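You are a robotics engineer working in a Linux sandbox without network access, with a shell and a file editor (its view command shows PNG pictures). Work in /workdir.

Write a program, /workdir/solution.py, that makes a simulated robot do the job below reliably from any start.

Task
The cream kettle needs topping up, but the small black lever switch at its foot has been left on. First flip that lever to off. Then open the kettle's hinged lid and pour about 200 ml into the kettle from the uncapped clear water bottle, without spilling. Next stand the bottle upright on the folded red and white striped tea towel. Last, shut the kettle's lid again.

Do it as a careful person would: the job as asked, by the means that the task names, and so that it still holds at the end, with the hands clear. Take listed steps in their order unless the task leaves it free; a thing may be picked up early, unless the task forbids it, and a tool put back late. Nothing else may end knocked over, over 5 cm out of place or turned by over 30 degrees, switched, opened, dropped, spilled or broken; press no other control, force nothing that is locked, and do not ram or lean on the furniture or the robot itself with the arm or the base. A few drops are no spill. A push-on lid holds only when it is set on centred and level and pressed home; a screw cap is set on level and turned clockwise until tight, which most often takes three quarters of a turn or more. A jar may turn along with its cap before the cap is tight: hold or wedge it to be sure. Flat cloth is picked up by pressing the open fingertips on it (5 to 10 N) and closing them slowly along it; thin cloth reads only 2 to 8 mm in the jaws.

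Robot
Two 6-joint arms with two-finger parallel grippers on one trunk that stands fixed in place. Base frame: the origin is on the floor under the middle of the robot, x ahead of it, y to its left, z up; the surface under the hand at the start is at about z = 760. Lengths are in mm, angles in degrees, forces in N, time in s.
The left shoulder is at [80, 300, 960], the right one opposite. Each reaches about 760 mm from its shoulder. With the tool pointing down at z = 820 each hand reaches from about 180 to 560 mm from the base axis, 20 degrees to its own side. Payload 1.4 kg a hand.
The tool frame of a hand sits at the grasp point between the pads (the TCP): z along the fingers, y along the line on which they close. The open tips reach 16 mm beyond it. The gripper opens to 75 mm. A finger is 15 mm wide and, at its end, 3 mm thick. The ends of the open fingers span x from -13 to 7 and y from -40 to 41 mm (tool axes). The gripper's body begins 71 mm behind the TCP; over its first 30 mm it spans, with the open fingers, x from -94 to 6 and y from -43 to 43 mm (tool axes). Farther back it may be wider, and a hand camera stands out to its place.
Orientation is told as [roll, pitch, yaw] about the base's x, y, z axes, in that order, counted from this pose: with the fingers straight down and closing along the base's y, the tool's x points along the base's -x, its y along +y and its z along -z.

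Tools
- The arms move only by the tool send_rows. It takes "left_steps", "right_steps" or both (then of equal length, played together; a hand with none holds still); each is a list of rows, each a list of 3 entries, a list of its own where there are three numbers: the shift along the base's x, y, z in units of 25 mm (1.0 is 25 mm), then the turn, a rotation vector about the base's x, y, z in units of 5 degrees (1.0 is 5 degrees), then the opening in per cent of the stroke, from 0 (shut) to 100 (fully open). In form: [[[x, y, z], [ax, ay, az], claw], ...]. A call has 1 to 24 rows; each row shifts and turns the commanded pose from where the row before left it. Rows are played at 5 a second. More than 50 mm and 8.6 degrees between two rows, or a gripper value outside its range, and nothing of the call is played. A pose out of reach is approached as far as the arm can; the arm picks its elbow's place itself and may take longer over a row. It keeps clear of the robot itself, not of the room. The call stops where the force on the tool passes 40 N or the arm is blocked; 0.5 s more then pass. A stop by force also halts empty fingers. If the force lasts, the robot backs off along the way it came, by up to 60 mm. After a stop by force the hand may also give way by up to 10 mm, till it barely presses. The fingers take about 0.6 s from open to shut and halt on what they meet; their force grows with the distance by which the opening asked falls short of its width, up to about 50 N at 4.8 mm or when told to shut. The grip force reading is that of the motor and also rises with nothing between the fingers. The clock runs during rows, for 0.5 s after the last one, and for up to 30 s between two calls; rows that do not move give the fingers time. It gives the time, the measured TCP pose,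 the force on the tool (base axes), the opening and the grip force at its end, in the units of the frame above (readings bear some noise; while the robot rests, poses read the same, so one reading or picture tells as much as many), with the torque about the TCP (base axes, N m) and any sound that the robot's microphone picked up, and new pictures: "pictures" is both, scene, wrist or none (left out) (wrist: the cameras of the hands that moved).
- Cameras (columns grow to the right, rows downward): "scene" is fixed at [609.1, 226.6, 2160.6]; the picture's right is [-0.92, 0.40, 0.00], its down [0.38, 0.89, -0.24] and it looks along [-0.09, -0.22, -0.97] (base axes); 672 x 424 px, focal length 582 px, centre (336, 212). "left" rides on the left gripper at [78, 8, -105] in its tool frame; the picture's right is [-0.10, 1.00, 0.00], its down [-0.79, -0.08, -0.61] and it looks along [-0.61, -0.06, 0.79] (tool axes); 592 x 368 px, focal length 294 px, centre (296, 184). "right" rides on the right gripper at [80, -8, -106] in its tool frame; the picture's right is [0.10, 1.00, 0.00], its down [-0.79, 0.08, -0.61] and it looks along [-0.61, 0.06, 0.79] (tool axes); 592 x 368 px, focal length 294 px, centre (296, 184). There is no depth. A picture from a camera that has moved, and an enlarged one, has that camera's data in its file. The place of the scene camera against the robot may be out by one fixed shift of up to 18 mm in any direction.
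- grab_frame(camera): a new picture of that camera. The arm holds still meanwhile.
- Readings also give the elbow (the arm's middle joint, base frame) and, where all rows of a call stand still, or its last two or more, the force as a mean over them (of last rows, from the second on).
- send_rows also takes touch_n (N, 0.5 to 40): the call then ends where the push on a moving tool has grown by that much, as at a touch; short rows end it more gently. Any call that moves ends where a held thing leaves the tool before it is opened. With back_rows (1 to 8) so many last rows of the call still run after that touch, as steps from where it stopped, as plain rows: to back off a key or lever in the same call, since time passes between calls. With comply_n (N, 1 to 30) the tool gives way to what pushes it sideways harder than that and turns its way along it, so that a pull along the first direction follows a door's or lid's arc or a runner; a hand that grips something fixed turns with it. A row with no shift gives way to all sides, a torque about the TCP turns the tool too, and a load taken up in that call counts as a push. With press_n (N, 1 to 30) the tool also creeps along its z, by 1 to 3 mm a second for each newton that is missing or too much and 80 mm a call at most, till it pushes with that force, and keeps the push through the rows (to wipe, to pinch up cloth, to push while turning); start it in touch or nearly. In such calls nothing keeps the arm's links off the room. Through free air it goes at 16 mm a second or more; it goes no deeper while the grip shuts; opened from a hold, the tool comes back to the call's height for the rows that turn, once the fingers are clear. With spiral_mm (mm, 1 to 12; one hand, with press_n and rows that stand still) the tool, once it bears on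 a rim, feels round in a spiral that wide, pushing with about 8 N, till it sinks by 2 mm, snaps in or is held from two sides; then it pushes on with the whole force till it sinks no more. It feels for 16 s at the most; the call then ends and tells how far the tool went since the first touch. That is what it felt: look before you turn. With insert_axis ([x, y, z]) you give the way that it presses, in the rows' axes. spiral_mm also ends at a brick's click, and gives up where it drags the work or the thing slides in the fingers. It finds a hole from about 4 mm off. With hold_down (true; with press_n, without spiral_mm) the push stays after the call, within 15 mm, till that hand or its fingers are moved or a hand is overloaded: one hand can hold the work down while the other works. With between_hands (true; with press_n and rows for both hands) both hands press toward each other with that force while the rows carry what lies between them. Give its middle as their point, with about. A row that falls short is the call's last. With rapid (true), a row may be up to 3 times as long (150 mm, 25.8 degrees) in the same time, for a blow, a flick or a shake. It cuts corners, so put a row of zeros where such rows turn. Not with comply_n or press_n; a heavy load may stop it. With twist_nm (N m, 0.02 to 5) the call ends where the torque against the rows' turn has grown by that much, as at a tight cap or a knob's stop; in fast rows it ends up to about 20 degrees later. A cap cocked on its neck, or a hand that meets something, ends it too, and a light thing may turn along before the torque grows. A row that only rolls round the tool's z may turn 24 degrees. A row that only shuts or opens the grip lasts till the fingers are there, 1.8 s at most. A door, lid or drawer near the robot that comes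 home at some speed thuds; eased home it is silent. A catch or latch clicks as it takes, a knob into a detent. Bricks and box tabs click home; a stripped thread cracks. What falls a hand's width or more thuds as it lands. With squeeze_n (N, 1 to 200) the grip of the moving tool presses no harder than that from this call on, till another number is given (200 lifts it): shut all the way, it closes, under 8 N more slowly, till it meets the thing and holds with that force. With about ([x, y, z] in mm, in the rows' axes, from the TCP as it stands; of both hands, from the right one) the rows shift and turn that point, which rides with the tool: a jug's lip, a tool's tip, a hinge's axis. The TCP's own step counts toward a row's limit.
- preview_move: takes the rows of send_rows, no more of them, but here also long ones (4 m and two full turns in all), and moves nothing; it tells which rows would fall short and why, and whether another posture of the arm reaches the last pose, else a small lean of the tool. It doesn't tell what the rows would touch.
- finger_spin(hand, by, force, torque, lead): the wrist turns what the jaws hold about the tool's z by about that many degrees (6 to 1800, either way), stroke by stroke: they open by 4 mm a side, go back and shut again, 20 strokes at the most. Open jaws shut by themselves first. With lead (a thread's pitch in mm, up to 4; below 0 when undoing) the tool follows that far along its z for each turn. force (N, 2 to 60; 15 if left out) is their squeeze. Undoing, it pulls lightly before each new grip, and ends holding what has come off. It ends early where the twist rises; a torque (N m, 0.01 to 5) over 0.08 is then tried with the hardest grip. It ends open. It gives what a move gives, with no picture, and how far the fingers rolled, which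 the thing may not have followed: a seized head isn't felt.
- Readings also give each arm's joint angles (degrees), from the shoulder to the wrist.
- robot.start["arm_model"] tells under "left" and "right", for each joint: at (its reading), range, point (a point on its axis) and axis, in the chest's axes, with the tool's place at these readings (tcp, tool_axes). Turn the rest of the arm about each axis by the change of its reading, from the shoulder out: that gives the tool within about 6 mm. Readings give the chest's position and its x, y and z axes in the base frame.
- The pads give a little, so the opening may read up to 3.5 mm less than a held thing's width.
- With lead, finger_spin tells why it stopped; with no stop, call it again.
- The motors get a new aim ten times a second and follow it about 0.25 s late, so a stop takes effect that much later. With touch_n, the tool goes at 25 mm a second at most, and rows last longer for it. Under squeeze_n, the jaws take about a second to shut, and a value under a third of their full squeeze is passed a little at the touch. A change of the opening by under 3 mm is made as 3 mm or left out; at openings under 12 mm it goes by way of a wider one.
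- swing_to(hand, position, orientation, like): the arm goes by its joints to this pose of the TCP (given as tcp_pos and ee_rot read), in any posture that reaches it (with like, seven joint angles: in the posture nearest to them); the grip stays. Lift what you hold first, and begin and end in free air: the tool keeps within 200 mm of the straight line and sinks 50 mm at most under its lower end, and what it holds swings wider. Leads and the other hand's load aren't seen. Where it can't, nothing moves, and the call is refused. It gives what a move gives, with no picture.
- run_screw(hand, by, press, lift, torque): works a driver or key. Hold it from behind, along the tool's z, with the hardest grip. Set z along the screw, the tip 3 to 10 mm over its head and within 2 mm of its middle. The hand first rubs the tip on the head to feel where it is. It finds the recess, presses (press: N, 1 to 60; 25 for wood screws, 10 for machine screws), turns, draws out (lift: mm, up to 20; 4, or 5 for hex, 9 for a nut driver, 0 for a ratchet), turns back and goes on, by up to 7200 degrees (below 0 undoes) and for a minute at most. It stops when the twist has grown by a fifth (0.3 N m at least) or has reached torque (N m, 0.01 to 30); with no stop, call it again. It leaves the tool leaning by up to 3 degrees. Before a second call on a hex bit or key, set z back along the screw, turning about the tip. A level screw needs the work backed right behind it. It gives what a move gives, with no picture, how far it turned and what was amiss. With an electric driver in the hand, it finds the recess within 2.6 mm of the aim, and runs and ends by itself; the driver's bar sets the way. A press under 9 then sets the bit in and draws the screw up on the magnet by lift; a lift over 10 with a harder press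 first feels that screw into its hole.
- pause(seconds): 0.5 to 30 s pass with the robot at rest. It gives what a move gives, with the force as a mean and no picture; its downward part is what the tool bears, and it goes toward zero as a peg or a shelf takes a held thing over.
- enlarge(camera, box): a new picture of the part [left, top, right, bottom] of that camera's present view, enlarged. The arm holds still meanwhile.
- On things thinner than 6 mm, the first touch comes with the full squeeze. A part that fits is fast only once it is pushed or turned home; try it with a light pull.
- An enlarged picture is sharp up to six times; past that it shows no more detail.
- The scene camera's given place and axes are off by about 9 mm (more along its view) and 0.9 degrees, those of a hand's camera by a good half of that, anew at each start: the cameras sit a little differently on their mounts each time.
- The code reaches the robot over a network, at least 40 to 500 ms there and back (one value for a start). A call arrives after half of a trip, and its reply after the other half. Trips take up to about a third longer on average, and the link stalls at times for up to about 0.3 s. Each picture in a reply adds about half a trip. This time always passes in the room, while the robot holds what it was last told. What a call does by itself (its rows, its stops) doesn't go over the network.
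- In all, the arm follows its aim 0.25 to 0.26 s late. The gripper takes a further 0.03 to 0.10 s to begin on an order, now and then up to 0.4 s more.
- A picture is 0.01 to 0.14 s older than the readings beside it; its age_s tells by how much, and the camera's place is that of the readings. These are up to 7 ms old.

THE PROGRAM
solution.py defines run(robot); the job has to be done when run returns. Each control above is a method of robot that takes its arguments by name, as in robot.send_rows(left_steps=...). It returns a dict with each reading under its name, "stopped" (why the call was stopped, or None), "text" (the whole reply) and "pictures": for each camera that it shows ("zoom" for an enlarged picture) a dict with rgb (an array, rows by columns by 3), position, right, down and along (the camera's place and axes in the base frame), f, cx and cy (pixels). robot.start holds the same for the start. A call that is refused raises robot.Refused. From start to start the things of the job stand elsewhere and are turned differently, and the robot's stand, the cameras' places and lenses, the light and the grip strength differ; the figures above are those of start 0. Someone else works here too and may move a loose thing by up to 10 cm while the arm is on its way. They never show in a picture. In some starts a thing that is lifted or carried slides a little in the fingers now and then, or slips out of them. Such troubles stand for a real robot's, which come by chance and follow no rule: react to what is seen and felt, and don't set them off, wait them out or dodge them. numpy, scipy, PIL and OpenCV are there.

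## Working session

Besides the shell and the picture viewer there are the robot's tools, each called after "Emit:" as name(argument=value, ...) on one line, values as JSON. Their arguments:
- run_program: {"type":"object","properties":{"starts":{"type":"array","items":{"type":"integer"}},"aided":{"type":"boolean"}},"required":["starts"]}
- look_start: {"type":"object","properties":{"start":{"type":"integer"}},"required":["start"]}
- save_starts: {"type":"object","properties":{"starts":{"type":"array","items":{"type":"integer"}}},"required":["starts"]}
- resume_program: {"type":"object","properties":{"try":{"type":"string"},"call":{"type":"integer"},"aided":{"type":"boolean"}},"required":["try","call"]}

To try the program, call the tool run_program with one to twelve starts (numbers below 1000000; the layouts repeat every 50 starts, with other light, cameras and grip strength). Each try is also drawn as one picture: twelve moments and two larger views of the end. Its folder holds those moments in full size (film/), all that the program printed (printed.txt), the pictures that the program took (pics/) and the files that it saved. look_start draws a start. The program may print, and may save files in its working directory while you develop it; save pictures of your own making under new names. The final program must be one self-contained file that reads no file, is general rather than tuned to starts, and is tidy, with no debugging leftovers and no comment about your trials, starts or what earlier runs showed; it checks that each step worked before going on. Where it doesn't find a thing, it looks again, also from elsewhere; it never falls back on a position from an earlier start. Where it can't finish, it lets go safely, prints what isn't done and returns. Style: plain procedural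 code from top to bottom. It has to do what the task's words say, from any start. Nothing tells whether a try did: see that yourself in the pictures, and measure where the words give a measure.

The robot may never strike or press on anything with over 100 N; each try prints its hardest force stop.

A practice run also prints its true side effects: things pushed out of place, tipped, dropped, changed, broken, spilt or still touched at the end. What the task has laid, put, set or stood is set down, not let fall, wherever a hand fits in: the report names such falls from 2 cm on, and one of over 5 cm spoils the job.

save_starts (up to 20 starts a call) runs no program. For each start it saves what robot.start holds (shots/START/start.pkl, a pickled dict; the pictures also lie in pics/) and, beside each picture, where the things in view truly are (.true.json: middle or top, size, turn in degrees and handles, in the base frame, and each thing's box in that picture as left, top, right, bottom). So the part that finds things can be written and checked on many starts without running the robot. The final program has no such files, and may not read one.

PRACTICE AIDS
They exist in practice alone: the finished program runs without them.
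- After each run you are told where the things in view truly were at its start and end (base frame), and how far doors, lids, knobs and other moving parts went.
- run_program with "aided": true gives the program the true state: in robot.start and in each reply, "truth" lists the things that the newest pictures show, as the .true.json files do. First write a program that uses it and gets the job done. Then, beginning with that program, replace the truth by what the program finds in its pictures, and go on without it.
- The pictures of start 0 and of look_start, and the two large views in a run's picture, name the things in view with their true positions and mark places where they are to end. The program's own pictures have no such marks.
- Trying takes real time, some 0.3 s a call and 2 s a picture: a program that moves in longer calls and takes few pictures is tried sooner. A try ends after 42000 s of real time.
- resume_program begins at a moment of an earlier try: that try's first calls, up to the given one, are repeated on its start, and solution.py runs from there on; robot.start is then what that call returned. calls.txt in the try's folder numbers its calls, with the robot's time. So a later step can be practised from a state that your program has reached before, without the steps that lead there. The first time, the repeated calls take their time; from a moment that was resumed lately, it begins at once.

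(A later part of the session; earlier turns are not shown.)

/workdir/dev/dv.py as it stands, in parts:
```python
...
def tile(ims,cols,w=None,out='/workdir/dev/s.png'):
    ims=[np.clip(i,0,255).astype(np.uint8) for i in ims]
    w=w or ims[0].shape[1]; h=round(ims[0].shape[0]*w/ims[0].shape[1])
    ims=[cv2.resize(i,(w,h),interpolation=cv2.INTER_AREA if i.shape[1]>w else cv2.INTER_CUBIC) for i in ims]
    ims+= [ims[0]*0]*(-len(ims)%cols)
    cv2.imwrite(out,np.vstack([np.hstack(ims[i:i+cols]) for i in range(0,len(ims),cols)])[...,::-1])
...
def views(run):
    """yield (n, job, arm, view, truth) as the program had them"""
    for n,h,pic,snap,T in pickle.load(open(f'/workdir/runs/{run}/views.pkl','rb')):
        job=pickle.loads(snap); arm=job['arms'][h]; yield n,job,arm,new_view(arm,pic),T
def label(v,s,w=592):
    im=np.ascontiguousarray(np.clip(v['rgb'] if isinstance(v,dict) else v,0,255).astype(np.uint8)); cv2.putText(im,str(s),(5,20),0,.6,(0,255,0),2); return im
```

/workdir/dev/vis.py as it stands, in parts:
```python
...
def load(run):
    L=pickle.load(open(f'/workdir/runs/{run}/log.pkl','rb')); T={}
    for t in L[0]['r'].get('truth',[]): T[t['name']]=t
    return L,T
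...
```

Emit:
run_program(starts=[47,20,37,43,4,15,21,42], aided=true)

```text
start 47: the program ran to its end; ended at 866 s after 390 calls; force stops 0; side effects: none; picture: runs/025_start47/film.png
truly, at the start (base frame, mm): kettle switch middle [554.0, -165.0, 789.0], turned to 14.0 degrees (shut 0.0, open 14.0); kettle lid middle [651.0, -113.0, 975.0], turned to -0.0 degrees (shut 0.0, open 82.0); water bottle middle [415.0, -6.0, 866.0], turned 71.0 degrees; kettle middle [650.0, -141.0, 874.0], turned -90.0 degrees; folded tea towel middle [327.0, -175.0, 768.0], turned -125.0 degrees; lid middle [400.0, -350.0, 766.0], turned -90.0 degrees; dial middle [480.0, -450.0, 808.0], turned to 0.0 degrees (shut 0.0, open 355.0); teaspoon middle [540.0, -220.0, 767.0], turned -78.0 degrees; kitchen timer middle [480.0, -450.0, 777.0], turned -90.0 degrees; coffee jar middle [350.0, -500.0, 841.0], turned -90.0 degrees; sponge middle [590.0, -510.0, 776.0]; kettle base middle [650.0, -110.0, 771.0], turned -90.0 degrees; creased handkerchief middle [718.0, 247.0, 777.0], its own corners [[576.0, 385.0, 778.0], [578.0, 126.0, 780.0], [843.0, 120.0, 777.0], [841.0, 379.0, 781.0]], 100% lying open; table ironing board middle [715.0, 250.0, 768.0], turned -90.0 degrees; mobile phone middle [575.0, 575.0, 765.0], turned 76.0 degrees; spray bottle trigger middle [714.0, -474.0, 985.0], turned to -0.0 degrees (shut 0.0, open 20.0)
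truly, at the end (base frame, mm): kettle switch middle [555.0, -161.0, 798.0], turned to 0.0 degrees (shut 0.0, open 14.0); kettle lid middle [652.0, -160.0, 1032.0], turned to 81.9 degrees (shut 0.0, open 82.0); water bottle middle [335.0, -184.0, 883.0], turned 111.0 degrees; kettle middle [652.0, -139.0, 874.0], turned -91.0 degrees; folded tea towel middle [327.0, -175.0, 768.0], turned -125.0 degrees; lid middle [350.0, -500.0, 913.0], turned -90.0 degrees; coffee jar middle [350.0, -500.0, 841.0], turned -90.0 degrees; lid middle [400.0, -350.0, 766.0], turned -90.0 degrees; dial middle [480.0, -450.0, 808.0], turned to 0.0 degrees (shut 0.0, open 355.0); kitchen timer middle [480.0, -450.0, 777.0], turned -90.0 degrees; teaspoon middle [540.0, -220.0, 767.0], turned -78.0 degrees
truly, parts that move: kettle switch turns from 0 (shut) to 14 (open) degrees: 14 at the start, -0 to 14 on the way, 0 at the end; kettle lid turns from 0 (shut) to 82 (open) degrees: -0 at the start, -0 to 81.9 on the way, 81.9 at the end; dial turns from 0 (shut) to 355 (open) degrees: 0 at the start, 0 to 0 on the way, 0 at the end; spray bottle trigger turns from 0 (shut) to 20 (open) degrees: -0 at the start, -0 to -0 on the way, -0 at the end; desk fan vanes turns from 0 (shut) to 180 (open) degrees: 0 at the start, 0 to 0 on the way, 0 at the end; desk fan speed dial turns from 0 (shut) to 120 (open) degrees: 0 at the start, 0 to 0 on the way, 0 at the end
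Stopped: the bottle was not found. Not done: shut the lid.

start 20: the program ran to its end; ended at 786 s after 383 calls; force stops 0; side effects: none; picture: runs/025_start20/film.png
truly, at the start (base frame, mm): kettle switch middle [604.0, -165.0, 789.0], turned to 14.0 degrees (shut 0.0, open 14.0); kettle lid middle [701.0, -113.0, 975.0], turned to -0.0 degrees (shut 0.0, open 82.0); water bottle middle [541.0, 182.0, 866.0], turned -89.0 degrees; kettle middle [700.0, -141.0, 874.0], turned -90.0 degrees; folded tea towel middle [381.0, -154.0, 768.0], turned -152.0 degrees; lid middle [450.0, -350.0, 766.0], turned -90.0 degrees; lid middle [400.0, -500.0, 913.0], turned -90.0 degrees; coffee jar middle [400.0, -500.0, 841.0], turned -90.0 degrees; dial middle [530.0, -450.0, 808.0], turned to 0.0 degrees (shut 0.0, open 355.0); kitchen timer middle [530.0, -450.0, 777.0], turned -90.0 degrees; teaspoon middle [590.0, -220.0, 767.0], turned -78.0 degrees; sponge middle [640.0, -510.0, 776.0]; kettle base middle [700.0, -110.0, 771.0], turned -90.0 degrees; mobile phone middle [625.0, 575.0, 765.0], turned 76.0 degrees; table ironing board middle [765.0, 250.0, 768.0], turned -90.0 degrees; creased handkerchief middle [768.0, 247.0, 777.0], its own corners [[626.0, 385.0, 778.0], [628.0, 126.0, 780.0], [893.0, 120.0, 777.0], [891.0, 379.0, 781.0]], 100% lying open
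truly, at the end (base frame, mm): kettle switch middle [607.0, -164.0, 798.0], turned to 0.0 degrees (shut 0.0, open 14.0); kettle lid middle [704.0, -162.0, 1032.0], turned to 82.0 degrees (shut 0.0, open 82.0); water bottle middle [384.0, -160.0, 883.0], turned -74.0 degrees; kettle middle [704.0, -140.0, 874.0], turned -90.0 degrees; folded tea towel middle [381.0, -154.0, 768.0], turned -152.0 degrees; lid middle [400.0, -500.0, 913.0], turned -90.0 degrees; coffee jar middle [400.0, -500.0, 841.0], turned -90.0 degrees; lid middle [450.0, -350.0, 766.0], turned -90.0 degrees; dial middle [530.0, -450.0, 808.0], turned to 0.0 degrees (shut 0.0, open 355.0); kitchen timer middle [530.0, -450.0, 777.0], turned -90.0 degrees
truly, parts that move: kettle switch turns from 0 (shut) to 14 (open) degrees: 14 at the start, -0 to 14 on the way, 0 at the end; kettle lid turns from 0 (shut) to 82 (open) degrees: -0 at the start, -0 to 82 on the way, 82 at the end; dial turns from 0 (shut) to 355 (open) degrees: 0 at the start, 0 to 0 on the way, 0 at the end; spray bottle trigger turns from 0 (shut) to 20 (open) degrees: -0 at the start, -0 to -0 on the way, -0 at the end; desk fan speed dial turns from 0 (shut) to 120 (open) degrees: 0 at the start, 0 to 0 on the way, 0 at the end; desk fan vanes turns from 0 (shut) to 180 (open) degrees: 0 at the start, 0 to 0 on the way, 0 at the end
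Stopped: the bottle was not found. Not done: shut the lid.

start 37: the program ran to its end; ended at 873 s after 418 calls; force stops 0; side effects: none; picture: runs/025_start37/film.png
truly, at the start (base frame, mm): kettle switch middle [504.0, -115.0, 789.0], turned to 14.0 degrees (shut 0.0, open 14.0); kettle lid middle [601.0, -63.0, 975.0], turned to -0.0 degrees (shut 0.0, open 82.0); water bottle middle [297.0, 89.0, 866.0], turned -133.0 degrees; kettle middle [600.0, -91.0, 874.0], turned -90.0 degrees; folded tea towel middle [330.0, -128.0, 768.0], turned 1.0 degrees; lid middle [350.0, -300.0, 766.0], turned -90.0 degrees; dial middle [430.0, -400.0, 808.0], turned to 0.0 degrees (shut 0.0, open 355.0); kitchen timer middle [430.0, -400.0, 777.0], turned -90.0 degrees; teaspoon middle [490.0, -170.0, 767.0], turned -78.0 degrees; coffee jar middle [300.0, -450.0, 841.0], turned -90.0 degrees; sponge middle [540.0, -460.0, 776.0]; creased handkerchief middle [668.0, 297.0, 777.0], its own corners [[526.0, 435.0, 778.0], [528.0, 176.0, 780.0], [793.0, 170.0, 777.0], [791.0, 429.0, 781.0]], 100% lying open; table ironing board middle [665.0, 300.0, 768.0], turned -90.0 degrees; spray bottle trigger middle [664.0, -424.0, 985.0], turned to -0.0 degrees (shut 0.0, open 20.0); spray bottle middle [670.0, -460.0, 895.0], turned -80.0 degrees; kettle base middle [600.0, -60.0, 771.0], turned -90.0 degrees
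truly, at the end (base frame, mm): kettle switch middle [503.0, -113.0, 798.0], turned to 0.0 degrees (shut 0.0, open 14.0); kettle lid middle [600.0, -114.0, 1032.0], turned to 81.8 degrees (shut 0.0, open 82.0); water bottle middle [331.0, -135.0, 883.0], turned -120.0 degrees; kettle middle [600.0, -92.0, 874.0], turned -92.0 degrees; folded tea towel middle [330.0, -128.0, 768.0], turned 1.0 degrees; lid middle [300.0, -450.0, 913.0], turned -90.0 degrees; coffee jar middle [300.0, -450.0, 841.0], turned -90.0 degrees; dial middle [430.0, -400.0, 808.0], turned to 0.0 degrees (shut 0.0, open 355.0); lid middle [350.0, -300.0, 766.0], turned -90.0 degrees; kitchen timer middle [430.0, -400.0, 777.0], turned -90.0 degrees; spray bottle trigger middle [664.0, -424.0, 985.0], turned to -0.0 degrees (shut 0.0, open 20.0); teaspoon middle [490.0, -170.0, 767.0], turned -78.0 degrees; sponge middle [540.0, -460.0, 776.0]
truly, parts that move: kettle switch turns from 0 (shut) to 14 (open) degrees: 14 at the start, -0 to 14 on the way, 0 at the end; kettle lid turns from 0 (shut) to 82 (open) degrees: -0 at the start, -0 to 82 on the way, 81.8 at the end; dial turns from 0 (shut) to 355 (open) degrees: 0 at the start, 0 to 0 on the way, 0 at the end; spray bottle trigger turns from 0 (shut) to 20 (open) degrees: -0 at the start, -0 to -0 on the way, -0 at the end; desk fan speed dial turns from 0 (shut) to 120 (open) degrees: 0 at the start, 0 to 0 on the way, 0 at the end; desk fan vanes turns from 0 (shut) to 180 (open) degrees: 0 at the start, 0 to 0 on the way, 0 at the end
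About 277 ml went into the kettle instead of 200.
Stopped: the bottle was not found. Not done: shut the lid.

start 43: the program ran to its end; ended at 830 s after 339 calls; force stops 0; side effects: none; picture: runs/025_start43/film.png
truly, at the start (base frame, mm): kettle switch middle [504.0, -65.0, 789.0], turned to 14.0 degrees (shut 0.0, open 14.0); kettle lid middle [601.0, -13.0, 975.0], turned to -0.0 degrees (shut 0.0, open 82.0); water bottle middle [431.0, 211.0, 866.0], turned 163.0 degrees; kettle middle [600.0, -41.0, 874.0], turned -90.0 degrees; folded tea towel middle [304.0, -61.0, 768.0], turned -86.0 degrees; dial middle [430.0, -350.0, 808.0], turned to 0.0 degrees (shut 0.0, open 355.0); kitchen timer middle [430.0, -350.0, 777.0], turned -90.0 degrees; lid middle [350.0, -250.0, 766.0], turned -90.0 degrees; coffee jar middle [300.0, -400.0, 841.0], turned -90.0 degrees; sponge middle [540.0, -410.0, 776.0]; teaspoon middle [490.0, -120.0, 767.0], turned -78.0 degrees; creased handkerchief middle [668.0, 347.0, 777.0], its own corners [[526.0, 485.0, 778.0], [528.0, 226.0, 780.0], [793.0, 220.0, 777.0], [791.0, 479.0, 781.0]], 100% lying open; table ironing board middle [665.0, 350.0, 768.0], turned -90.0 degrees; spray bottle middle [670.0, -410.0, 895.0], turned -80.0 degrees; kettle base middle [600.0, -10.0, 771.0], turned -90.0 degrees; desk fan speed dial middle [797.0, -323.0, 807.0], turned to 0.0 degrees (shut 0.0, open 120.0)
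truly, at the end (base frame, mm): kettle switch middle [502.0, -63.0, 798.0], turned to 0.0 degrees (shut 0.0, open 14.0); kettle lid middle [600.0, -62.0, 1032.0], turned to 81.9 degrees (shut 0.0, open 82.0); water bottle middle [309.0, -66.0, 883.0], turned -167.0 degrees; kettle middle [599.0, -40.0, 874.0], turned -91.0 degrees; folded tea towel middle [304.0, -61.0, 768.0], turned -86.0 degrees; lid middle [300.0, -400.0, 913.0], turned -90.0 degrees; coffee jar middle [300.0, -400.0, 841.0], turned -90.0 degrees; lid middle [350.0, -250.0, 766.0], turned -90.0 degrees; dial middle [430.0, -350.0, 808.0], turned to 0.0 degrees (shut 0.0, open 355.0); kitchen timer middle [430.0, -350.0, 777.0], turned -90.0 degrees; teaspoon middle [490.0, -120.0, 767.0], turned -78.0 degrees
truly, parts that move: kettle switch turns from 0 (shut) to 14 (open) degrees: 14 at the start, -0 to 14 on the way, 0 at the end; kettle lid turns from 0 (shut) to 82 (open) degrees: -0 at the start, -0 to 82 on the way, 81.9 at the end; dial turns from 0 (shut) to 355 (open) degrees: 0 at the start, 0 to 0 on the way, 0 at the end; desk fan speed dial turns from 0 (shut) to 120 (open) degrees: 0 at the start, 0 to 0 on the way, 0 at the end; desk fan vanes turns from 0 (shut) to 180 (open) degrees: 0 at the start, 0 to 0 on the way, 0 at the end; spray bottle trigger turns from 0 (shut) to 20 (open) degrees: -0 at the start, -0 to -0 on the way, -0 at the end
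Stopped: the right arm was stopped on its way. Not done: shut the lid.
The left hand is not clear: the left arm was stopped on its way.
The right hand is not clear: the right arm was stopped on its way.

start 4: the program ran to its end; ended at 875 s after 403 calls; force stops 0; side effects: none; picture: runs/025_start4/film.png
truly, at the start (base frame, mm): kettle switch middle [554.0, -65.0, 789.0], turned to 14.0 degrees (shut 0.0, open 14.0); kettle lid middle [651.0, -13.0, 975.0], turned to -0.0 degrees (shut 0.0, open 82.0); water bottle middle [381.0, 254.0, 866.0], turned 111.0 degrees; kettle middle [650.0, -41.0, 874.0], turned -90.0 degrees; folded tea towel middle [355.0, -71.0, 768.0], turned 116.0 degrees; lid middle [350.0, -400.0, 913.0], turned -90.0 degrees; coffee jar middle [350.0, -400.0, 841.0], turned -90.0 degrees; dial middle [480.0, -350.0, 808.0], turned to 0.0 degrees (shut 0.0, open 355.0); lid middle [400.0, -250.0, 766.0], turned -90.0 degrees; kitchen timer middle [480.0, -350.0, 777.0], turned -90.0 degrees; sponge middle [590.0, -410.0, 776.0]; teaspoon middle [540.0, -120.0, 767.0], turned -78.0 degrees; creased handkerchief middle [718.0, 347.0, 777.0], its own corners [[576.0, 485.0, 778.0], [578.0, 226.0, 780.0], [843.0, 220.0, 777.0], [841.0, 479.0, 781.0]], 100% lying open; table ironing board middle [715.0, 350.0, 768.0], turned -90.0 degrees; spray bottle trigger middle [714.0, -374.0, 985.0], turned to -0.0 degrees (shut 0.0, open 20.0); spray bottle middle [720.0, -410.0, 895.0], turned -80.0 degrees
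truly, at the end (base frame, mm): kettle switch middle [553.0, -62.0, 798.0], turned to 0.0 degrees (shut 0.0, open 14.0); kettle lid middle [650.0, -61.0, 1032.0], turned to 82.0 degrees (shut 0.0, open 82.0); water bottle middle [347.0, -91.0, 883.0], turned 126.0 degrees; kettle middle [650.0, -39.0, 874.0], turned -91.0 degrees; folded tea towel middle [355.0, -71.0, 768.0], turned 116.0 degrees; lid middle [350.0, -400.0, 913.0], turned -90.0 degrees; coffee jar middle [350.0, -400.0, 841.0], turned -90.0 degrees; dial middle [480.0, -350.0, 808.0], turned to 0.0 degrees (shut 0.0, open 355.0); lid middle [400.0, -250.0, 766.0], turned -90.0 degrees; kitchen timer middle [480.0, -350.0, 777.0], turned -90.0 degrees
truly, parts that move: kettle switch turns from 0 (shut) to 14 (open) degrees: 14 at the start, -0 to 14 on the way, 0 at the end; kettle lid turns from 0 (shut) to 82 (open) degrees: -0 at the start, -0 to 82 on the way, 82 at the end; dial turns from 0 (shut) to 355 (open) degrees: 0 at the start, 0 to 0 on the way, 0 at the end; spray bottle trigger turns from 0 (shut) to 20 (open) degrees: -0 at the start, -0 to -0 on the way, -0 at the end; desk fan speed dial turns from 0 (shut) to 120 (open) degrees: 0 at the start, 0 to 0 on the way, 0 at the end; desk fan vanes turns from 0 (shut) to 180 (open) degrees: 0 at the start, 0 to 0 on the way, 0 at the end
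Stopped: the right arm was stopped on its way. Not done: stand the bottle on the towel; shut the lid.
The right hand is not clear: the right arm was stopped on its way.

start 15: the program ran to its end; ended at 267 s after 149 calls; force stops 0; side effects: none; picture: runs/025_start15/film.png
truly, at the start (base frame, mm): kettle switch middle [504.0, -115.0, 789.0], turned to 14.0 degrees (shut 0.0, open 14.0); kettle lid middle [601.0, -63.0, 975.0], turned to -0.0 degrees (shut 0.0, open 82.0); water bottle middle [417.0, 238.0, 866.0], turned -64.0 degrees; kettle middle [600.0, -91.0, 874.0], turned -90.0 degrees; folded tea towel middle [274.0, -114.0, 768.0], turned 177.0 degrees; lid middle [350.0, -300.0, 766.0], turned -90.0 degrees; dial middle [430.0, -400.0, 808.0], turned to 0.0 degrees (shut 0.0, open 355.0); kitchen timer middle [430.0, -400.0, 777.0], turned -90.0 degrees; lid middle [300.0, -450.0, 913.0], turned -90.0 degrees; coffee jar middle [300.0, -450.0, 841.0], turned -90.0 degrees; teaspoon middle [490.0, -170.0, 767.0], turned -78.0 degrees; creased handkerchief middle [668.0, 297.0, 777.0], its own corners [[526.0, 435.0, 778.0], [528.0, 176.0, 780.0], [793.0, 170.0, 777.0], [791.0, 429.0, 781.0]], 100% lying open; table ironing board middle [665.0, 300.0, 768.0], turned -90.0 degrees; sponge middle [540.0, -460.0, 776.0]; spray bottle middle [670.0, -460.0, 895.0], turned -80.0 degrees; kettle base middle [600.0, -60.0, 771.0], turned -90.0 degrees
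truly, at the end (base frame, mm): kettle switch middle [504.0, -115.0, 789.0], turned to 14.0 degrees (shut 0.0, open 14.0); kettle lid middle [601.0, -63.0, 975.0], turned to -0.0 degrees (shut 0.0, open 82.0); water bottle middle [417.0, 238.0, 866.0], turned -64.0 degrees; kettle middle [600.0, -91.0, 874.0], turned -90.0 degrees; folded tea towel middle [274.0, -114.0, 768.0], turned 177.0 degrees; lid middle [300.0, -450.0, 913.0], turned -90.0 degrees; coffee jar middle [300.0, -450.0, 841.0], turned -90.0 degrees; dial middle [430.0, -400.0, 808.0], turned to 0.0 degrees (shut 0.0, open 355.0); lid middle [350.0, -300.0, 766.0], turned -90.0 degrees; kitchen timer middle [430.0, -400.0, 777.0], turned -90.0 degrees; spray bottle trigger middle [664.0, -424.0, 985.0], turned to -0.0 degrees (shut 0.0, open 20.0); teaspoon middle [490.0, -170.0, 767.0], turned -78.0 degrees; sponge middle [540.0, -460.0, 776.0]
truly, parts that move: kettle switch turns from 0 (shut) to 14 (open) degrees: 14 at the start, 14 to 14 on the way, 14 at the end; kettle lid turns from 0 (shut) to 82 (open) degrees: -0 at the start, -0 to -0 on the way, -0 at the end; dial turns from 0 (shut) to 355 (open) degrees: 0 at the start, 0 to 0 on the way, 0 at the end; desk fan speed dial turns from 0 (shut) to 120 (open) degrees: 0 at the start, 0 to 0 on the way, 0 at the end; desk fan vanes turns from 0 (shut) to 180 (open) degrees: 0 at the start, 0 to 0 on the way, 0 at the end; spray bottle trigger turns from 0 (shut) to 20 (open) degrees: -0 at the start, -0 to -0 on the way, -0 at the end
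Stopped: the bottle was not found. Not done: find the kettle, the bottle and the towel; flip the lever off; open the lid; pour the water; stand the bottle on the towel; shut the lid.

start 21: the program ran to its end; ended at 773 s after 394 calls; force stops 0; side effects: none; picture: runs/025_start21/film.png
truly, at the start (base frame, mm): kettle switch middle [604.0, -115.0, 789.0], turned to 14.0 degrees (shut 0.0, open 14.0); kettle lid middle [701.0, -63.0, 975.0], turned to -0.0 degrees (shut 0.0, open 82.0); water bottle middle [526.0, 251.0, 866.0], turned 79.0 degrees; kettle middle [700.0, -91.0, 874.0], turned -90.0 degrees; folded tea towel middle [413.0, -44.0, 768.0], turned -24.0 degrees; lid middle [450.0, -300.0, 766.0], turned -90.0 degrees; coffee jar middle [400.0, -450.0, 841.0], turned -90.0 degrees; dial middle [530.0, -400.0, 808.0], turned to 0.0 degrees (shut 0.0, open 355.0); kitchen timer middle [530.0, -400.0, 777.0], turned -90.0 degrees; teaspoon middle [590.0, -170.0, 767.0], turned -78.0 degrees; sponge middle [640.0, -460.0, 776.0]; creased handkerchief middle [768.0, 297.0, 777.0], its own corners [[626.0, 435.0, 778.0], [628.0, 176.0, 780.0], [893.0, 170.0, 777.0], [891.0, 429.0, 781.0]], 100% lying open; table ironing board middle [765.0, 300.0, 768.0], turned -90.0 degrees; kettle base middle [700.0, -60.0, 771.0], turned -90.0 degrees; spray bottle middle [770.0, -460.0, 895.0], turned -80.0 degrees; mobile phone middle [625.0, 625.0, 765.0], turned 76.0 degrees
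truly, at the end (base frame, mm): kettle switch middle [604.0, -110.0, 798.0], turned to 0.0 degrees (shut 0.0, open 14.0); kettle lid middle [701.0, -111.0, 1032.0], turned to 81.9 degrees (shut 0.0, open 82.0); water bottle middle [402.0, -47.0, 883.0], turned 87.0 degrees; kettle middle [701.0, -89.0, 874.0], turned -92.0 degrees; folded tea towel middle [413.0, -44.0, 768.0], turned -24.0 degrees; lid middle [400.0, -450.0, 913.0], turned -90.0 degrees; coffee jar middle [400.0, -450.0, 841.0], turned -90.0 degrees; lid middle [450.0, -300.0, 766.0], turned -90.0 degrees; dial middle [530.0, -400.0, 808.0], turned to 0.0 degrees (shut 0.0, open 355.0); kitchen timer middle [530.0, -400.0, 777.0], turned -90.0 degrees
truly, parts that move: kettle switch turns from 0 (shut) to 14 (open) degrees: 14 at the start, -0 to 14 on the way, 0 at the end; kettle lid turns from 0 (shut) to 82 (open) degrees: -0 at the start, -0 to 82 on the way, 81.9 at the end; dial turns from 0 (shut) to 355 (open) degrees: 0 at the start, 0 to 0 on the way, 0 at the end; spray bottle trigger turns from 0 (shut) to 20 (open) degrees: -0 at the start, -0 to -0 on the way, -0 at the end; desk fan speed dial turns from 0 (shut) to 120 (open) degrees: 0 at the start, 0 to 0 on the way, 0 at the end; desk fan vanes turns from 0 (shut) to 180 (open) degrees: 0 at the start, 0 to 0 on the way, 0 at the end
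Stopped: the bottle was not found. Not done: shut the lid.

start 42: the program ran to its end; ended at 381 s after 133 calls; force stops 0; side effects: none; picture: runs/025_start42/film.png
truly, at the start (base frame, mm): kettle switch middle [554.0, -115.0, 789.0], turned to 14.0 degrees (shut 0.0, open 14.0); kettle lid middle [651.0, -63.0, 975.0], turned to -0.0 degrees (shut 0.0, open 82.0); water bottle middle [493.0, 240.0, 866.0], turned 98.0 degrees; kettle middle [650.0, -91.0, 874.0], turned -90.0 degrees; folded tea towel middle [397.0, 54.0, 768.0], turned 93.0 degrees; lid middle [400.0, -300.0, 766.0], turned -90.0 degrees; dial middle [480.0, -400.0, 808.0], turned to 0.0 degrees (shut 0.0, open 355.0); coffee jar middle [350.0, -450.0, 841.0], turned -90.0 degrees; kitchen timer middle [480.0, -400.0, 777.0], turned -90.0 degrees; teaspoon middle [540.0, -170.0, 767.0], turned -78.0 degrees; sponge middle [590.0, -460.0, 776.0]; spray bottle trigger middle [714.0, -424.0, 985.0], turned to -0.0 degrees (shut 0.0, open 20.0); spray bottle middle [720.0, -460.0, 895.0], turned -80.0 degrees; kettle base middle [650.0, -60.0, 771.0], turned -90.0 degrees; table ironing board middle [715.0, 300.0, 768.0], turned -90.0 degrees; creased handkerchief middle [718.0, 297.0, 777.0], its own corners [[576.0, 435.0, 778.0], [578.0, 176.0, 780.0], [843.0, 170.0, 777.0], [841.0, 429.0, 781.0]], 100% lying open
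truly, at the end (base frame, mm): kettle switch middle [554.0, -115.0, 789.0], turned to 14.0 degrees (shut 0.0, open 14.0); kettle lid middle [651.0, -63.0, 975.0], turned to -0.0 degrees (shut 0.0, open 82.0); water bottle middle [493.0, 240.0, 866.0], turned 98.0 degrees; kettle middle [650.0, -91.0, 874.0], turned -90.0 degrees; folded tea towel middle [397.0, 54.0, 768.0], turned 93.0 degrees; lid middle [350.0, -450.0, 913.0], turned -90.0 degrees; coffee jar middle [350.0, -450.0, 841.0], turned -90.0 degrees; lid middle [400.0, -300.0, 766.0], turned -90.0 degrees; dial middle [480.0, -400.0, 808.0], turned to 0.0 degrees (shut 0.0, open 355.0); kitchen timer middle [480.0, -400.0, 777.0], turned -90.0 degrees; teaspoon middle [540.0, -170.0, 767.0], turned -78.0 degrees; sponge middle [590.0, -460.0, 776.0]; spray bottle trigger middle [714.0, -424.0, 985.0], turned to -0.0 degrees (shut 0.0, open 20.0)
truly, parts that move: kettle switch turns from 0 (shut) to 14 (open) degrees: 14 at the start, 14 to 14 on the way, 14 at the end; kettle lid turns from 0 (shut) to 82 (open) degrees: -0 at the start, -0 to -0 on the way, -0 at the end; dial turns from 0 (shut) to 355 (open) degrees: 0 at the start, 0 to 0 on the way, 0 at the end; spray bottle trigger turns from 0 (shut) to 20 (open) degrees: -0 at the start, -0 to -0 on the way, -0 at the end; desk fan vanes turns from 0 (shut) to 180 (open) degrees: 0 at the start, 0 to 0 on the way, 0 at the end
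Stopped: the towel was not found. Not done: find the kettle, the bottle and the towel; flip the lever off; open the lid; pour the water; stand the bottle on the towel; shut the lid.
```

```bash
cd /workdir/runs && for s in 47 20 37 43 4 21; do echo "== $s"; grep -E "weigh|tip |MOVED|!|find |calls|MISS" 025_start$s/out.txt | grep -v click | cut -c1-150; done
```

```text
== 47
 35- 39    94 find bottle [418.2  -0.8 760. ] true [415.0, -6.0, 866.0]
 39- 74   193 find towel [ 324.7 -179.   777. ] true [327.0, -175.0, 768.0]
113-117   301 find bottle [417.5  -7.4 760. ] true [415.0, -6.0, 866.0]
139-143   357 find bottle [417.3  -8.8 760. ] true [415.0, -6.0, 866.0]
182-186   459 find bottle [418.   -7.4 760. ] true [415.0, -6.0, 866.0]
209-218   522 weigh 444
219-221   529 tip 0.0->55.0 is 54.2 lip [ 24.   14.1 300.6] None real 6
221-222   532 tip 55.0->74.7 is 74.4 lip [ 24.2  12.1 286.8] None real 53
222-224   539 tip 74.7->89.2 is 89.3 lip [ 23.7  15.5 257.9] None real 405
224-225   542 tip 89.3->45.0 is 45.3 lip [ 22.2   9.1 302.8] None real 181
225-226   547 tip 45.0->0.0 is 0.9 lip [109.3  69.4 348.8] None real 9
226-235   568 weigh 244
236-241   584 find towel [ 332.3 -174.5  777. ] true [327.0, -175.0, 768.0]
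255-258   627 find towel [ 323.3 -180.4  777. ] true [327.0, -175.0, 768.0]
calls 390 real 1845 cpu 41
== 20
 37- 47   107 find bottle [548.5 181.  760. ] true [541.0, 182.0, 866.0]
 47- 55   127 find towel [ 385.9 -152.8  777. ] true [381.0, -154.0, 768.0]
 98-107   254 find bottle [548.5 185.9 760. ] true [541.0, 182.0, 866.0]
133-137   316 find bottle [546.5 185.3 760. ] true [541.0, 182.0, 866.0]
167-172   392 find bottle [543.8 186.4 760. ] true [541.0, 182.0, 866.0]
200-209   465 weigh 441
210-212   472 tip 0.0->55.0 is 54.2 lip [ 23.9  12.7 317.1] None real 5
212-213   475 tip 55.0->74.8 is 74.6 lip [ 23.6  13.8 292.3] None real 41
213-214   480 tip 74.8->89.3 is 89.6 lip [ 24.3  14.8 278.5] None real 555
214-215   483 tip 89.6->45.0 is 45.2 lip [ 23.1   9.9 322.1] None real 252
215-216   488 tip 45.0->0.0 is 1.1 lip [108.8  69.4 354.4] None real 10
217-226   509 weigh 232
227-230   517 find towel [ 387.6 -151.1  777. ] true [381.0, -154.0, 768.0]
244-251   568 find towel [ 377.4 -153.   777. ] true [381.0, -154.0, 768.0]
calls 383 real 1729 cpu 43
== 37
 37- 41   101 find bottle [295.4  91.1 760. ] true [297.0, 89.0, 866.0]
 41- 49   120 find towel [ 336.1 -133.4  777. ] true [330.0, -128.0, 768.0]
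 93- 97   241 find bottle [295.7  90.4 760. ] true [297.0, 89.0, 866.0]
   ! 110 send_rows None ["right hand out of reach, approached as far as the arm can: row 1 (row 1: the arm can't take that pose from this posture; sho
122-144   331 find bottle [294.4  88.6 760. ] true [297.0, 89.0, 866.0]
179-183   423 find bottle [294.5  91.4 760. ] true [297.0, 89.0, 866.0]
224-233   520 weigh 360
234-236   527 tip 0.0->55.0 is 53.6 lip [ 25.3  13.1 302.4] None real 6
237-238   532 tip 55.0->78.8 is 78.6 lip [ 24.5  14.2 278.2] None real 96
238-239   537 tip 78.8->93.3 is 93.4 lip [ 24.2  14.6 266. ] None real 652
239-240   540 tip 93.4->45.0 is 45.7 lip [ 21.5   9.7 316.9] None real 186
240-241   545 tip 45.0->0.0 is 0.7 lip [109.4  67.3 351.4] None real 14
242-251   566 weigh 83
252-257   582 find towel [ 330.1 -132.9  777. ] true [330.0, -128.0, 768.0]
272-277   632 find towel [ 324.  -127.3  777. ] true [330.0, -128.0, 768.0]
calls 418 real 1877 cpu 43
== 43
 37- 62   139 find bottle [423.2 212.6 760. ] true [431.0, 211.0, 866.0]
 62- 77   182 find towel [301.2 -69.2 777. ] true [304.0, -61.0, 768.0]
120-125   310 find bottle [422.8 212.5 760. ] true [431.0, 211.0, 866.0]
154-159   386 find bottle [423.  213.3 760. ] true [431.0, 211.0, 866.0]
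194-199   487 find bottle [422.9 213.3 760. ] true [431.0, 211.0, 866.0]
225-234   563 weigh 465
235-237   571 tip 0.0->55.0 is 54.5 lip [ 25.3  11.3 285.9] None real 6
239-240   577 tip 55.0->73.3 is 72.6 lip [ 26.5  13.8 284.5] None real 52
240-241   582 tip 73.3->88.3 is 88.2 lip [ 22.2  14.8 259.8] None real 455
241-242   585 tip 88.2->45.0 is 45.4 lip [ 19.9  12.3 319.5] None real 252
242-243   590 tip 45.0->0.0 is 1.8 lip [110.   68.8 354.4] None real 20
244-253   613 weigh 336
254-256   620 tip 0.0->55.0 is 53.7 lip [ 27.6  12.3 286.5] None real 6
258-259   627 tip 55.0->79.8 is 79.9 lip [ 24.6  13.2 277.4] None real 27
259-260   633 tip 79.8->88.3 is 88.0 lip [ 23.8  13.6 267.4] None real 199
260-261   636 tip 88.0->45.0 is 45.4 lip [ 21.   12.7 319. ] None real 125
261-262   640 tip 45.0->0.0 is 1.5 lip [110.1  68.  353.2] None real 10
263-272   663 weigh 292
273-275   671 tip 0.0->55.0 is 54.0 lip [ 26.7  12.7 288.7] None real 6
277-278   678 tip 55.0->81.7 is 82.0 lip [ 24.5  13.8 275.5] None real 27
278-279   683 tip 81.7->88.3 is 88.3 lip [ 24.1  13.6 269.7] None real 154
279-280   686 tip 88.3->45.0 is 45.3 lip [ 20.4  12.8 319.8] None real 125
280-281   691 tip 45.0->0.0 is 1.2 lip [110.4  68.  353.7] None real 10
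283-292   716 weigh 272
293-300   736 find towel [301.8 -61.6 777. ] true [304.0, -61.0, 768.0]
315-320   790 find towel [300.6 -67.2 777. ] true [304.0, -61.0, 768.0]
   ! 335 send_rows stopped in row 17 (right hand): the arm was blocked (forearm on something outside); the commanded pose is now the measured one ['th
   ! 336 send_rows stopped in row 2 (right hand): the arm was blocked (forearm on something outside); the commanded pose is now the measured one ['the
   ! 337 send_rows stopped in row 2 (right hand): the arm was blocked (forearm on something outside); the commanded pose is now the measured one ['the
   ! 338 send_rows stopped in row 2 (right hand): the arm was blocked (forearm on something outside); the commanded pose is now the measured one ['the
   ! 339 send_rows stopped in row 3 (right hand): the arm was blocked (forearm on something outside); the commanded pose is now the measured one ['the
calls 339 real 2384 cpu 37
== 4
 34- 55   125 find bottle [383.5 259.5 760. ] true [381.0, 254.0, 866.0]
 55- 60   141 find towel [351.7 -65.7 777. ] true [355.0, -71.0, 768.0]
102-107   271 find bottle [381.6 258.5 760. ] true [381.0, 254.0, 866.0]
134-139   337 find bottle [381.5 258.1 760. ] true [381.0, 254.0, 866.0]
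175-186   456 find bottle [378.7 257.1 760. ] true [381.0, 254.0, 866.0]
212-221   530 weigh 432
222-224   536 tip 0.0->55.0 is 54.3 lip [ 24.2  11.9 307.4] None real 5
228-229   545 tip 55.0->75.4 is 75.0 lip [ 24.2  14.3 305.1] None real 56
229-230   551 tip 75.4->89.7 is 89.8 lip [ 25.9  15.8 285.2] None real 521
230-231   554 tip 89.8->45.0 is 44.9 lip [ 23.8  10.3 318.6] None real 242
231-232   559 tip 45.0->0.0 is 1.0 lip [108.3  71.4 372.1] None real 10
234-243   582 weigh 232
244-251   602 find towel [351.3 -66.6 777. ] true [355.0, -71.0, 768.0]
   MOVED 260 water bottle [348.0, -77.0, 885.0] [349.0, -85.0, 884.0] 3
   ! 399 send_rows stopped in row 5 (right hand): the arm was blocked; the commanded pose is now the measured one ['the right forearm leant on somethi
   ! 400 send_rows None ['stops so far: 1']
   ! 401 send_rows None ['stops so far: 1']
   ! 402 send_rows None ['stops so far: 1']
   ! 403 send_rows stopped in row 4 (right hand): the arm was blocked; the commanded pose is now the measured one ['the right forearm leant on somethi
calls 403 real 1779 cpu 41
== 21
 36- 45   113 find bottle [529.1 247.2 760. ] true [526.0, 251.0, 866.0]
 45- 48   120 find towel [406.2 -40.2 777. ] true [413.0, -44.0, 768.0]
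 89- 94   227 find bottle [526.9 253.  760. ] true [526.0, 251.0, 866.0]
122-126   289 find bottle [527.  252.6 760. ] true [526.0, 251.0, 866.0]
164-168   381 find bottle [526.9 251.6 760. ] true [526.0, 251.0, 866.0]
199-208   453 weigh 433
209-211   459 tip 0.0->55.0 is 54.0 lip [ 26.7  11.  315.7] None real 4
211-212   462 tip 55.0->75.3 is 75.3 lip [ 24.6  12.1 293.2] None real 37
212-213   468 tip 75.3->89.7 is 89.9 lip [ 24.8  14.2 276.3] None real 466
213-214   470 tip 89.9->45.0 is 45.2 lip [ 22.6   7.7 323.3] None real 255
214-215   475 tip 45.0->0.0 is 0.6 lip [109.8  66.2 360.6] None real 18
217-226   497 weigh 237
227-232   510 find towel [407.9 -40.7 777. ] true [413.0, -44.0, 768.0]
245-250   551 find towel [405.7 -39.8 777. ] true [413.0, -44.0, 768.0]
calls 394 real 1625 cpu 40
```

```bash
cd /workdir/dev && export OMP_NUM_THREADS=1 && cat ../runs/025_start37/out.txt | sed -n 18,70p | cut -c1-170; cat > t45.py <<'E'
from dv import *
ims=[]
for s in sys.argv[1].split(','):
    k=0
    for n,job,arm,v,T in views(s):
        if arm['hold'] is not None and v['f']<330:
            k+=1
            if k in(2,3): ims.append(label(v['rgb'][:,150:440],f"{s[9:]} {n}"))
tile(ims,6,270)
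E
python3 t45.py 025_start37,025_start47,025_start43,025_start20,025_start4,025_start21
```

```text
122-144   331 find bottle [294.4  88.6 760. ] true [297.0, 89.0, 866.0]
144-144   331 plan_knob ('right', -80)
144-146   335 sight_kettle right [ 29.   3. 136. -15. -11.   4.] Kerr [1.2 2.9 0.1] 0.2 tilt 0
155-156   351 set_fingers (21.7, 52.3)
146-156   351 grip_knob (True, 21.7)
156-156   351 knob_held_at (array([-0.4,  1.3]), 21.7)
157-157   353 knob_held_at (array([-0.2,  3.2]), 21.7)
158-158   355 knob_held_at (array([4.2, 4.5]), 21.7)
159-159   357 knob_held_at (array([6.5, 4.8]), 21.7)
163-164   366 set_fingers (21.7, 51.5)
168-168   387 knob_held_at (array([81.2,  1.6]), 21.7)
177-178   408 lid_angle ('right', 80.0, 81.8, 'Kerr [-2.3  2.4  2.6] 1.8 tilt 0')
122-179   413 open_lid =====
179-183   423 find bottle [294.5  91.4 760. ] true [297.0, 89.0, 866.0]
183-183   423 plan_bottle ('right', array([86.5,  0. , 27.5]), array([302.8,  60. ,  60. ]))
183-185   429 sight_kettle right [ 43.  18. 113.   2. -39.  28.] Kerr [ 0.9  3.1 -0.1] 2.1 tilt 0
196-197   454 sight_bottle True Berr [-0.3  2.7  5.6] tilt 0.0/0
202-203   461 sight_bottle True Berr [0.  2.8 5.3] tilt 0.0/0
205-206   464 sight_bottle True Berr [-0.4  4.1  5.5] tilt 0.0/0
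210-211   472 set_fingers (55.6, 16.7)
211-212   474 set_fingers (55.6, 16.9)
215-216   486 check_hold [87.2  0.2 30.1] [-53.3  -0.1 -21. ] Berr [ 2.6 -0.7  0.2] tilt 2.5/4 gap 54.6
213-219   494 bring_to_kettle [302.8  60.   60. ] Kerr [ 0.9  3.1 -0.1] 2.1 tilt 0
224-233   520 weigh 360
233-234   520 check_hold [85.5  2.5 32.2] [-52.6  -0.1 -22.7] Berr [1.3 1.9 0.6] tilt 2.7/2 gap 54.6
234-236   527 tip 0.0->55.0 is 53.6 lip [ 25.3  13.1 302.4] None real 6
237-238   532 tip 55.0->78.8 is 78.6 lip [ 24.5  14.2 278.2] None real 96
238-239   537 tip 78.8->93.3 is 93.4 lip [ 24.2  14.6 266. ] None real 652
239-240   540 tip 93.4->45.0 is 45.7 lip [ 21.5   9.7 316.9] None real 186
240-241   545 tip 45.0->0.0 is 0.7 lip [109.4  67.3 351.4] None real 14
242-251   566 weigh 83
251-252   566 check_hold [90.3  2.9 34.7] [-52.6  -0.2 -22.8] Berr [2.5 2.3 1.2] tilt 0.4/1 gap 54.6
179-252   566 fill_kettle =====
252-257   582 find towel [ 330.1 -132.9  777. ] true [330.0, -128.0, 768.0]
259-260   591 check_hold [90.6  2.8 34.3] [-52.6  -0.2 -22.7] Berr [-1.   3.6  1.2] tilt 0.1/1 gap 54.6
257-268   606 set_down [ 330.9 -129.9  778.2] foot [ 330.1 -132.9  777. ]
268-269   606 sight_bottle True Berr [2.1 5.2 1.1] tilt 0.0/0
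272-277   632 find towel [ 324.  -127.3  777. ] true [330.0, -128.0, 768.0]
252-277   632 stand_bottle =====
280-281   639 lid_angle ('right', 78.0, 81.8, 'Kerr [-3.   2.2  2.6] 1.1 tilt 0')
calls 418 real 1877 cpu 43
```

View /workdir/dev/s.png

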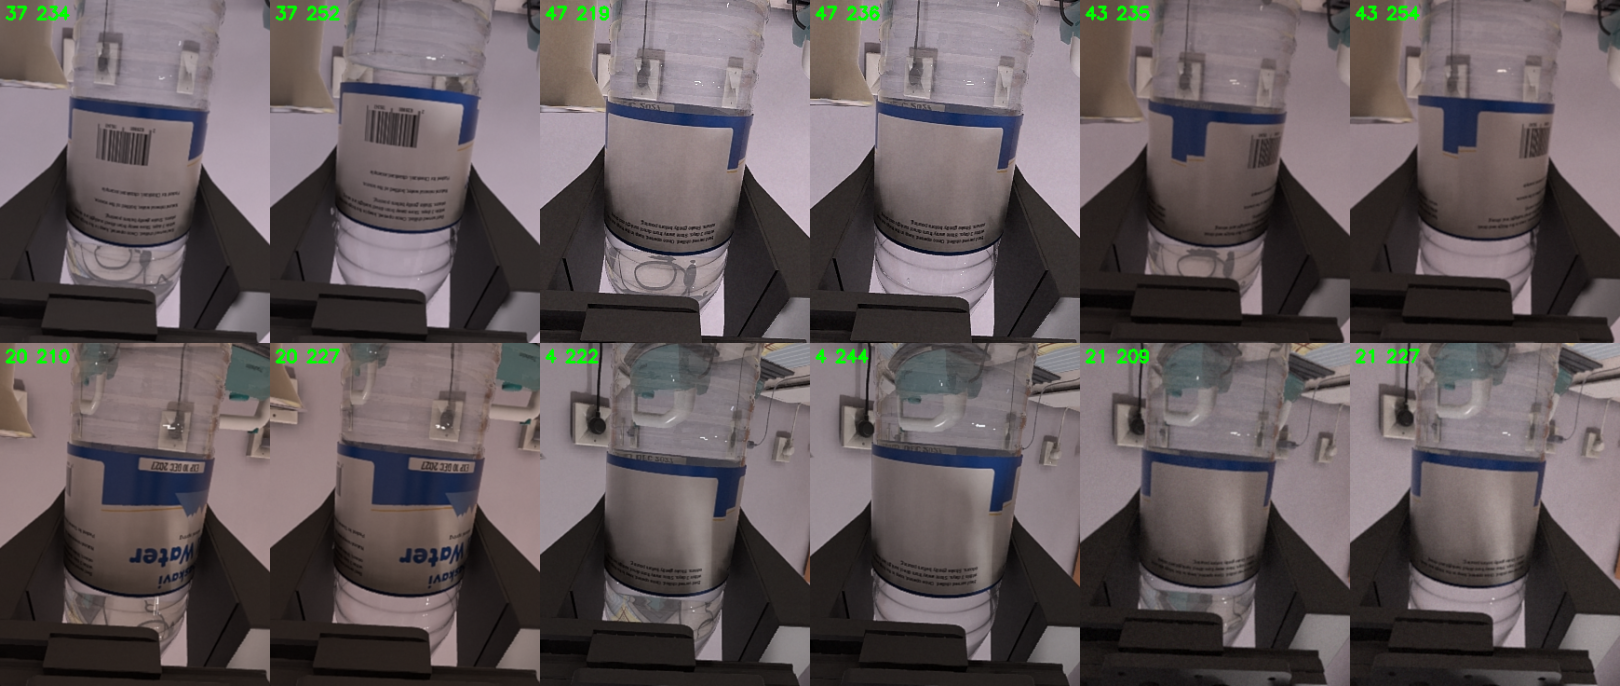

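```bash
cd /workdir/dev && export OMP_NUM_THREADS=1 && cat > t46.py <<'E'
from dv import *
import re
HH=pickle.load(open('hh.pkl','rb'))
def head(V,th):
    if th<55: return 9
    i=np.clip(th-55,0,44.99); a=int(i); f=i-a; v=np.arange(HH.shape[1])
    return (1-f)*np.interp(V,v,HH[a])+f*np.interp(V,v,HH[a+1])
def sim(V,T,A,k,p,h0=0):
    for t in np.arange(T[0],T[-1],.04):
        V-=k*max(-head(V,np.interp(t,T,A))-h0,0)**p*.04
    return V
def pours(run):
    L=pickle.load(open(f'/workdir/runs/{run}/log.pkl','rb')); out=[]; cur=None; W=[]
    for l in open(f'/workdir/runs/{run}/out.txt'):
        m=re.match(r'\s*(\d+)-\s*(\d+)\s+\d+ tip ([\d.]+)->([\d.]+) is ([\d.]+)',l)
        if m:
            a,b=int(m[1]),int(m[2]); s,e,i=map(float,m.groups()[2:])
            if s==0: cur=[[],[]]; out.append(cur); last=i; continue
            for c in range(a+1,b+1):
                r=L[c]; n=len(list(r[1].values())[0]); t1=r[2]['t']; t0=t1-.5-n*.2+.25; u=np.linspace(0,1,11)
                f0,f1=(c-a-1)/(b-a),(c-a)/(b-a)
                cur[0]+=list(t0+u*n*.2); cur[1]+=list(last+(i-last)*(f0+(f1-f0)*u*u*(3-2*u)))
            last=i
        m=re.search(r'weigh (-?\d+)',l)
        if m: W.append(int(m[1]))
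    return out,W
if __name__=='__main__':
  from scipy.optimize import brentq
  print('sign',head(300,90),head(300,70))
  D={s:pours(f'025_start{s}') for s in (47,20,4,21,37,43)}
  for s,(P,W) in D.items(): print(s,W,[ (round(p[0][-1]-p[0][0],1)) for p in P], np.round(np.array(P[0][0])[::5]-P[0][0][0],1), np.round(P[0][1][::5]))
E
python3 t46.py
```

```text
sign 15.199999999999989 -27.693605343762275
47 [444, 244] [np.float64(16.9)] [ 0.   1.3  2.6  4.3  5.6  7.4  8.7 10.4 11.4 13.1 15.2] [54. 64. 74. 77. 82. 83. 89. 85. 55. 44. 17.]
20 [441, 232] [np.float64(15.6)] [ 0.   1.3  2.6  5.3  7.7  9.4 10.4 12.2 14.3] [54. 64. 75. 80. 89. 80. 50. 41. 11.]
4 [432, 232] [np.float64(16.0)] [ 0.   1.3  2.6  5.2  7.6  9.5 10.5 12.6 14.7] [54. 65. 75. 80. 89. 80. 50. 40. 10.]
21 [433, 237] [np.float64(15.6)] [ 0.   1.4  2.8  5.3  7.7  9.4 10.4 12.2 14.3] [54. 65. 75. 80. 89. 80. 50. 41. 10.]
37 [360, 83] [np.float64(16.1)] [ 0.   1.5  3.   5.5  7.9  9.8 10.9 12.7 14.8] [54. 66. 79. 84. 93. 83. 51. 41. 10.]
43 [465, 336, 292, 272] [np.float64(15.7), np.float64(16.5), np.float64(16.5)] [ 0.   1.2  2.4  5.   7.4  9.3 10.3 12.3 14.4] [54. 64. 73. 78. 88. 79. 50. 41. 11.]
```

```bash
cd /workdir/dev && export OMP_NUM_THREADS=1 && sed -i 's/if th<55: return 9/if th<55: return -9/; s/max(-head(/max(head(/' t46.py && cat > t47.py <<'E'
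from t46 import *
from scipy.optimize import brentq
D={s:pours(f'025_start{s}') for s in (47,20,4,21,37,43)}
T0=[505,510.5,511.3,513.1,513.9,515.6,516.6,518.4,519.2,520.6,528,529.5,531]; A0=[60,71.6,71.6,74.8,74.8,78,78,81,81,83,83,75,60]
for p,ks in((1.5,(.5,1,1.5,2,3)),(2,(.2,.4,.6,1)),(2.5,(.05,.1,.2,.4))):
  for k in ks:
    out=[]
    for s,(P,W) in D.items():
        off=70 if s==37 else 0
        for i,(T,A) in enumerate(P):
            try: out.append(brentq(lambda d:sim(W[i]-58+off,T,np.array(A)+d,k,p)-(W[i+1]-58+off),-9,6))
            except ValueError: out.append(np.nan)
    print(p,k,np.array(out),'start0',round(417-sim(417,T0,A0,k,p)))
E
python3 t47.py
```

```text
1.5 0.5 [nan nan nan nan nan 2.8 1.8 1.1] start0 82
1.5 1 [ 3.3  3.9  3.4  3.3  3.7 -0.1  0.2  0.1] start0 101
1.5 1.5 [ 1.9  2.4  1.9  1.8  2.1 -1.3 -0.4 -0.4] start0 109
1.5 2 [ 1.2  1.6  1.1  1.   1.2 -2.  -0.8 -0.6] start0 112
1.5 3 [ 0.3  0.6  0.2  0.1  0.3 -2.8 -1.2 -0.9] start0 116
2 0.2 [4.4 5.  4.4 4.4 4.8 1.1 1.4 1.1] start0 80
2 0.4 [ 2.4  2.8  2.3  2.2  2.5 -0.8  0.3  0.3] start0 96
2 0.6 [ 1.5  1.8  1.4  1.3  1.5 -1.6 -0.3 -0.1] start0 102
2 1 [ 0.6  0.9  0.5  0.4  0.6 -2.4 -0.8 -0.5] start0 109
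2.5 0.05 [4.5 5.  4.5 4.4 4.8 1.3 2.  1.7] start0 68
2.5 0.1 [ 2.8  3.2  2.7  2.6  2.9 -0.3  0.9  0.9] start0 83
2.5 0.2 [ 1.5  1.8  1.4  1.3  1.5 -1.5  0.   0.2] start0 95
2.5 0.4 [ 0.6  0.9  0.5  0.3  0.6 -2.4 -0.6 -0.3] start0 104
```

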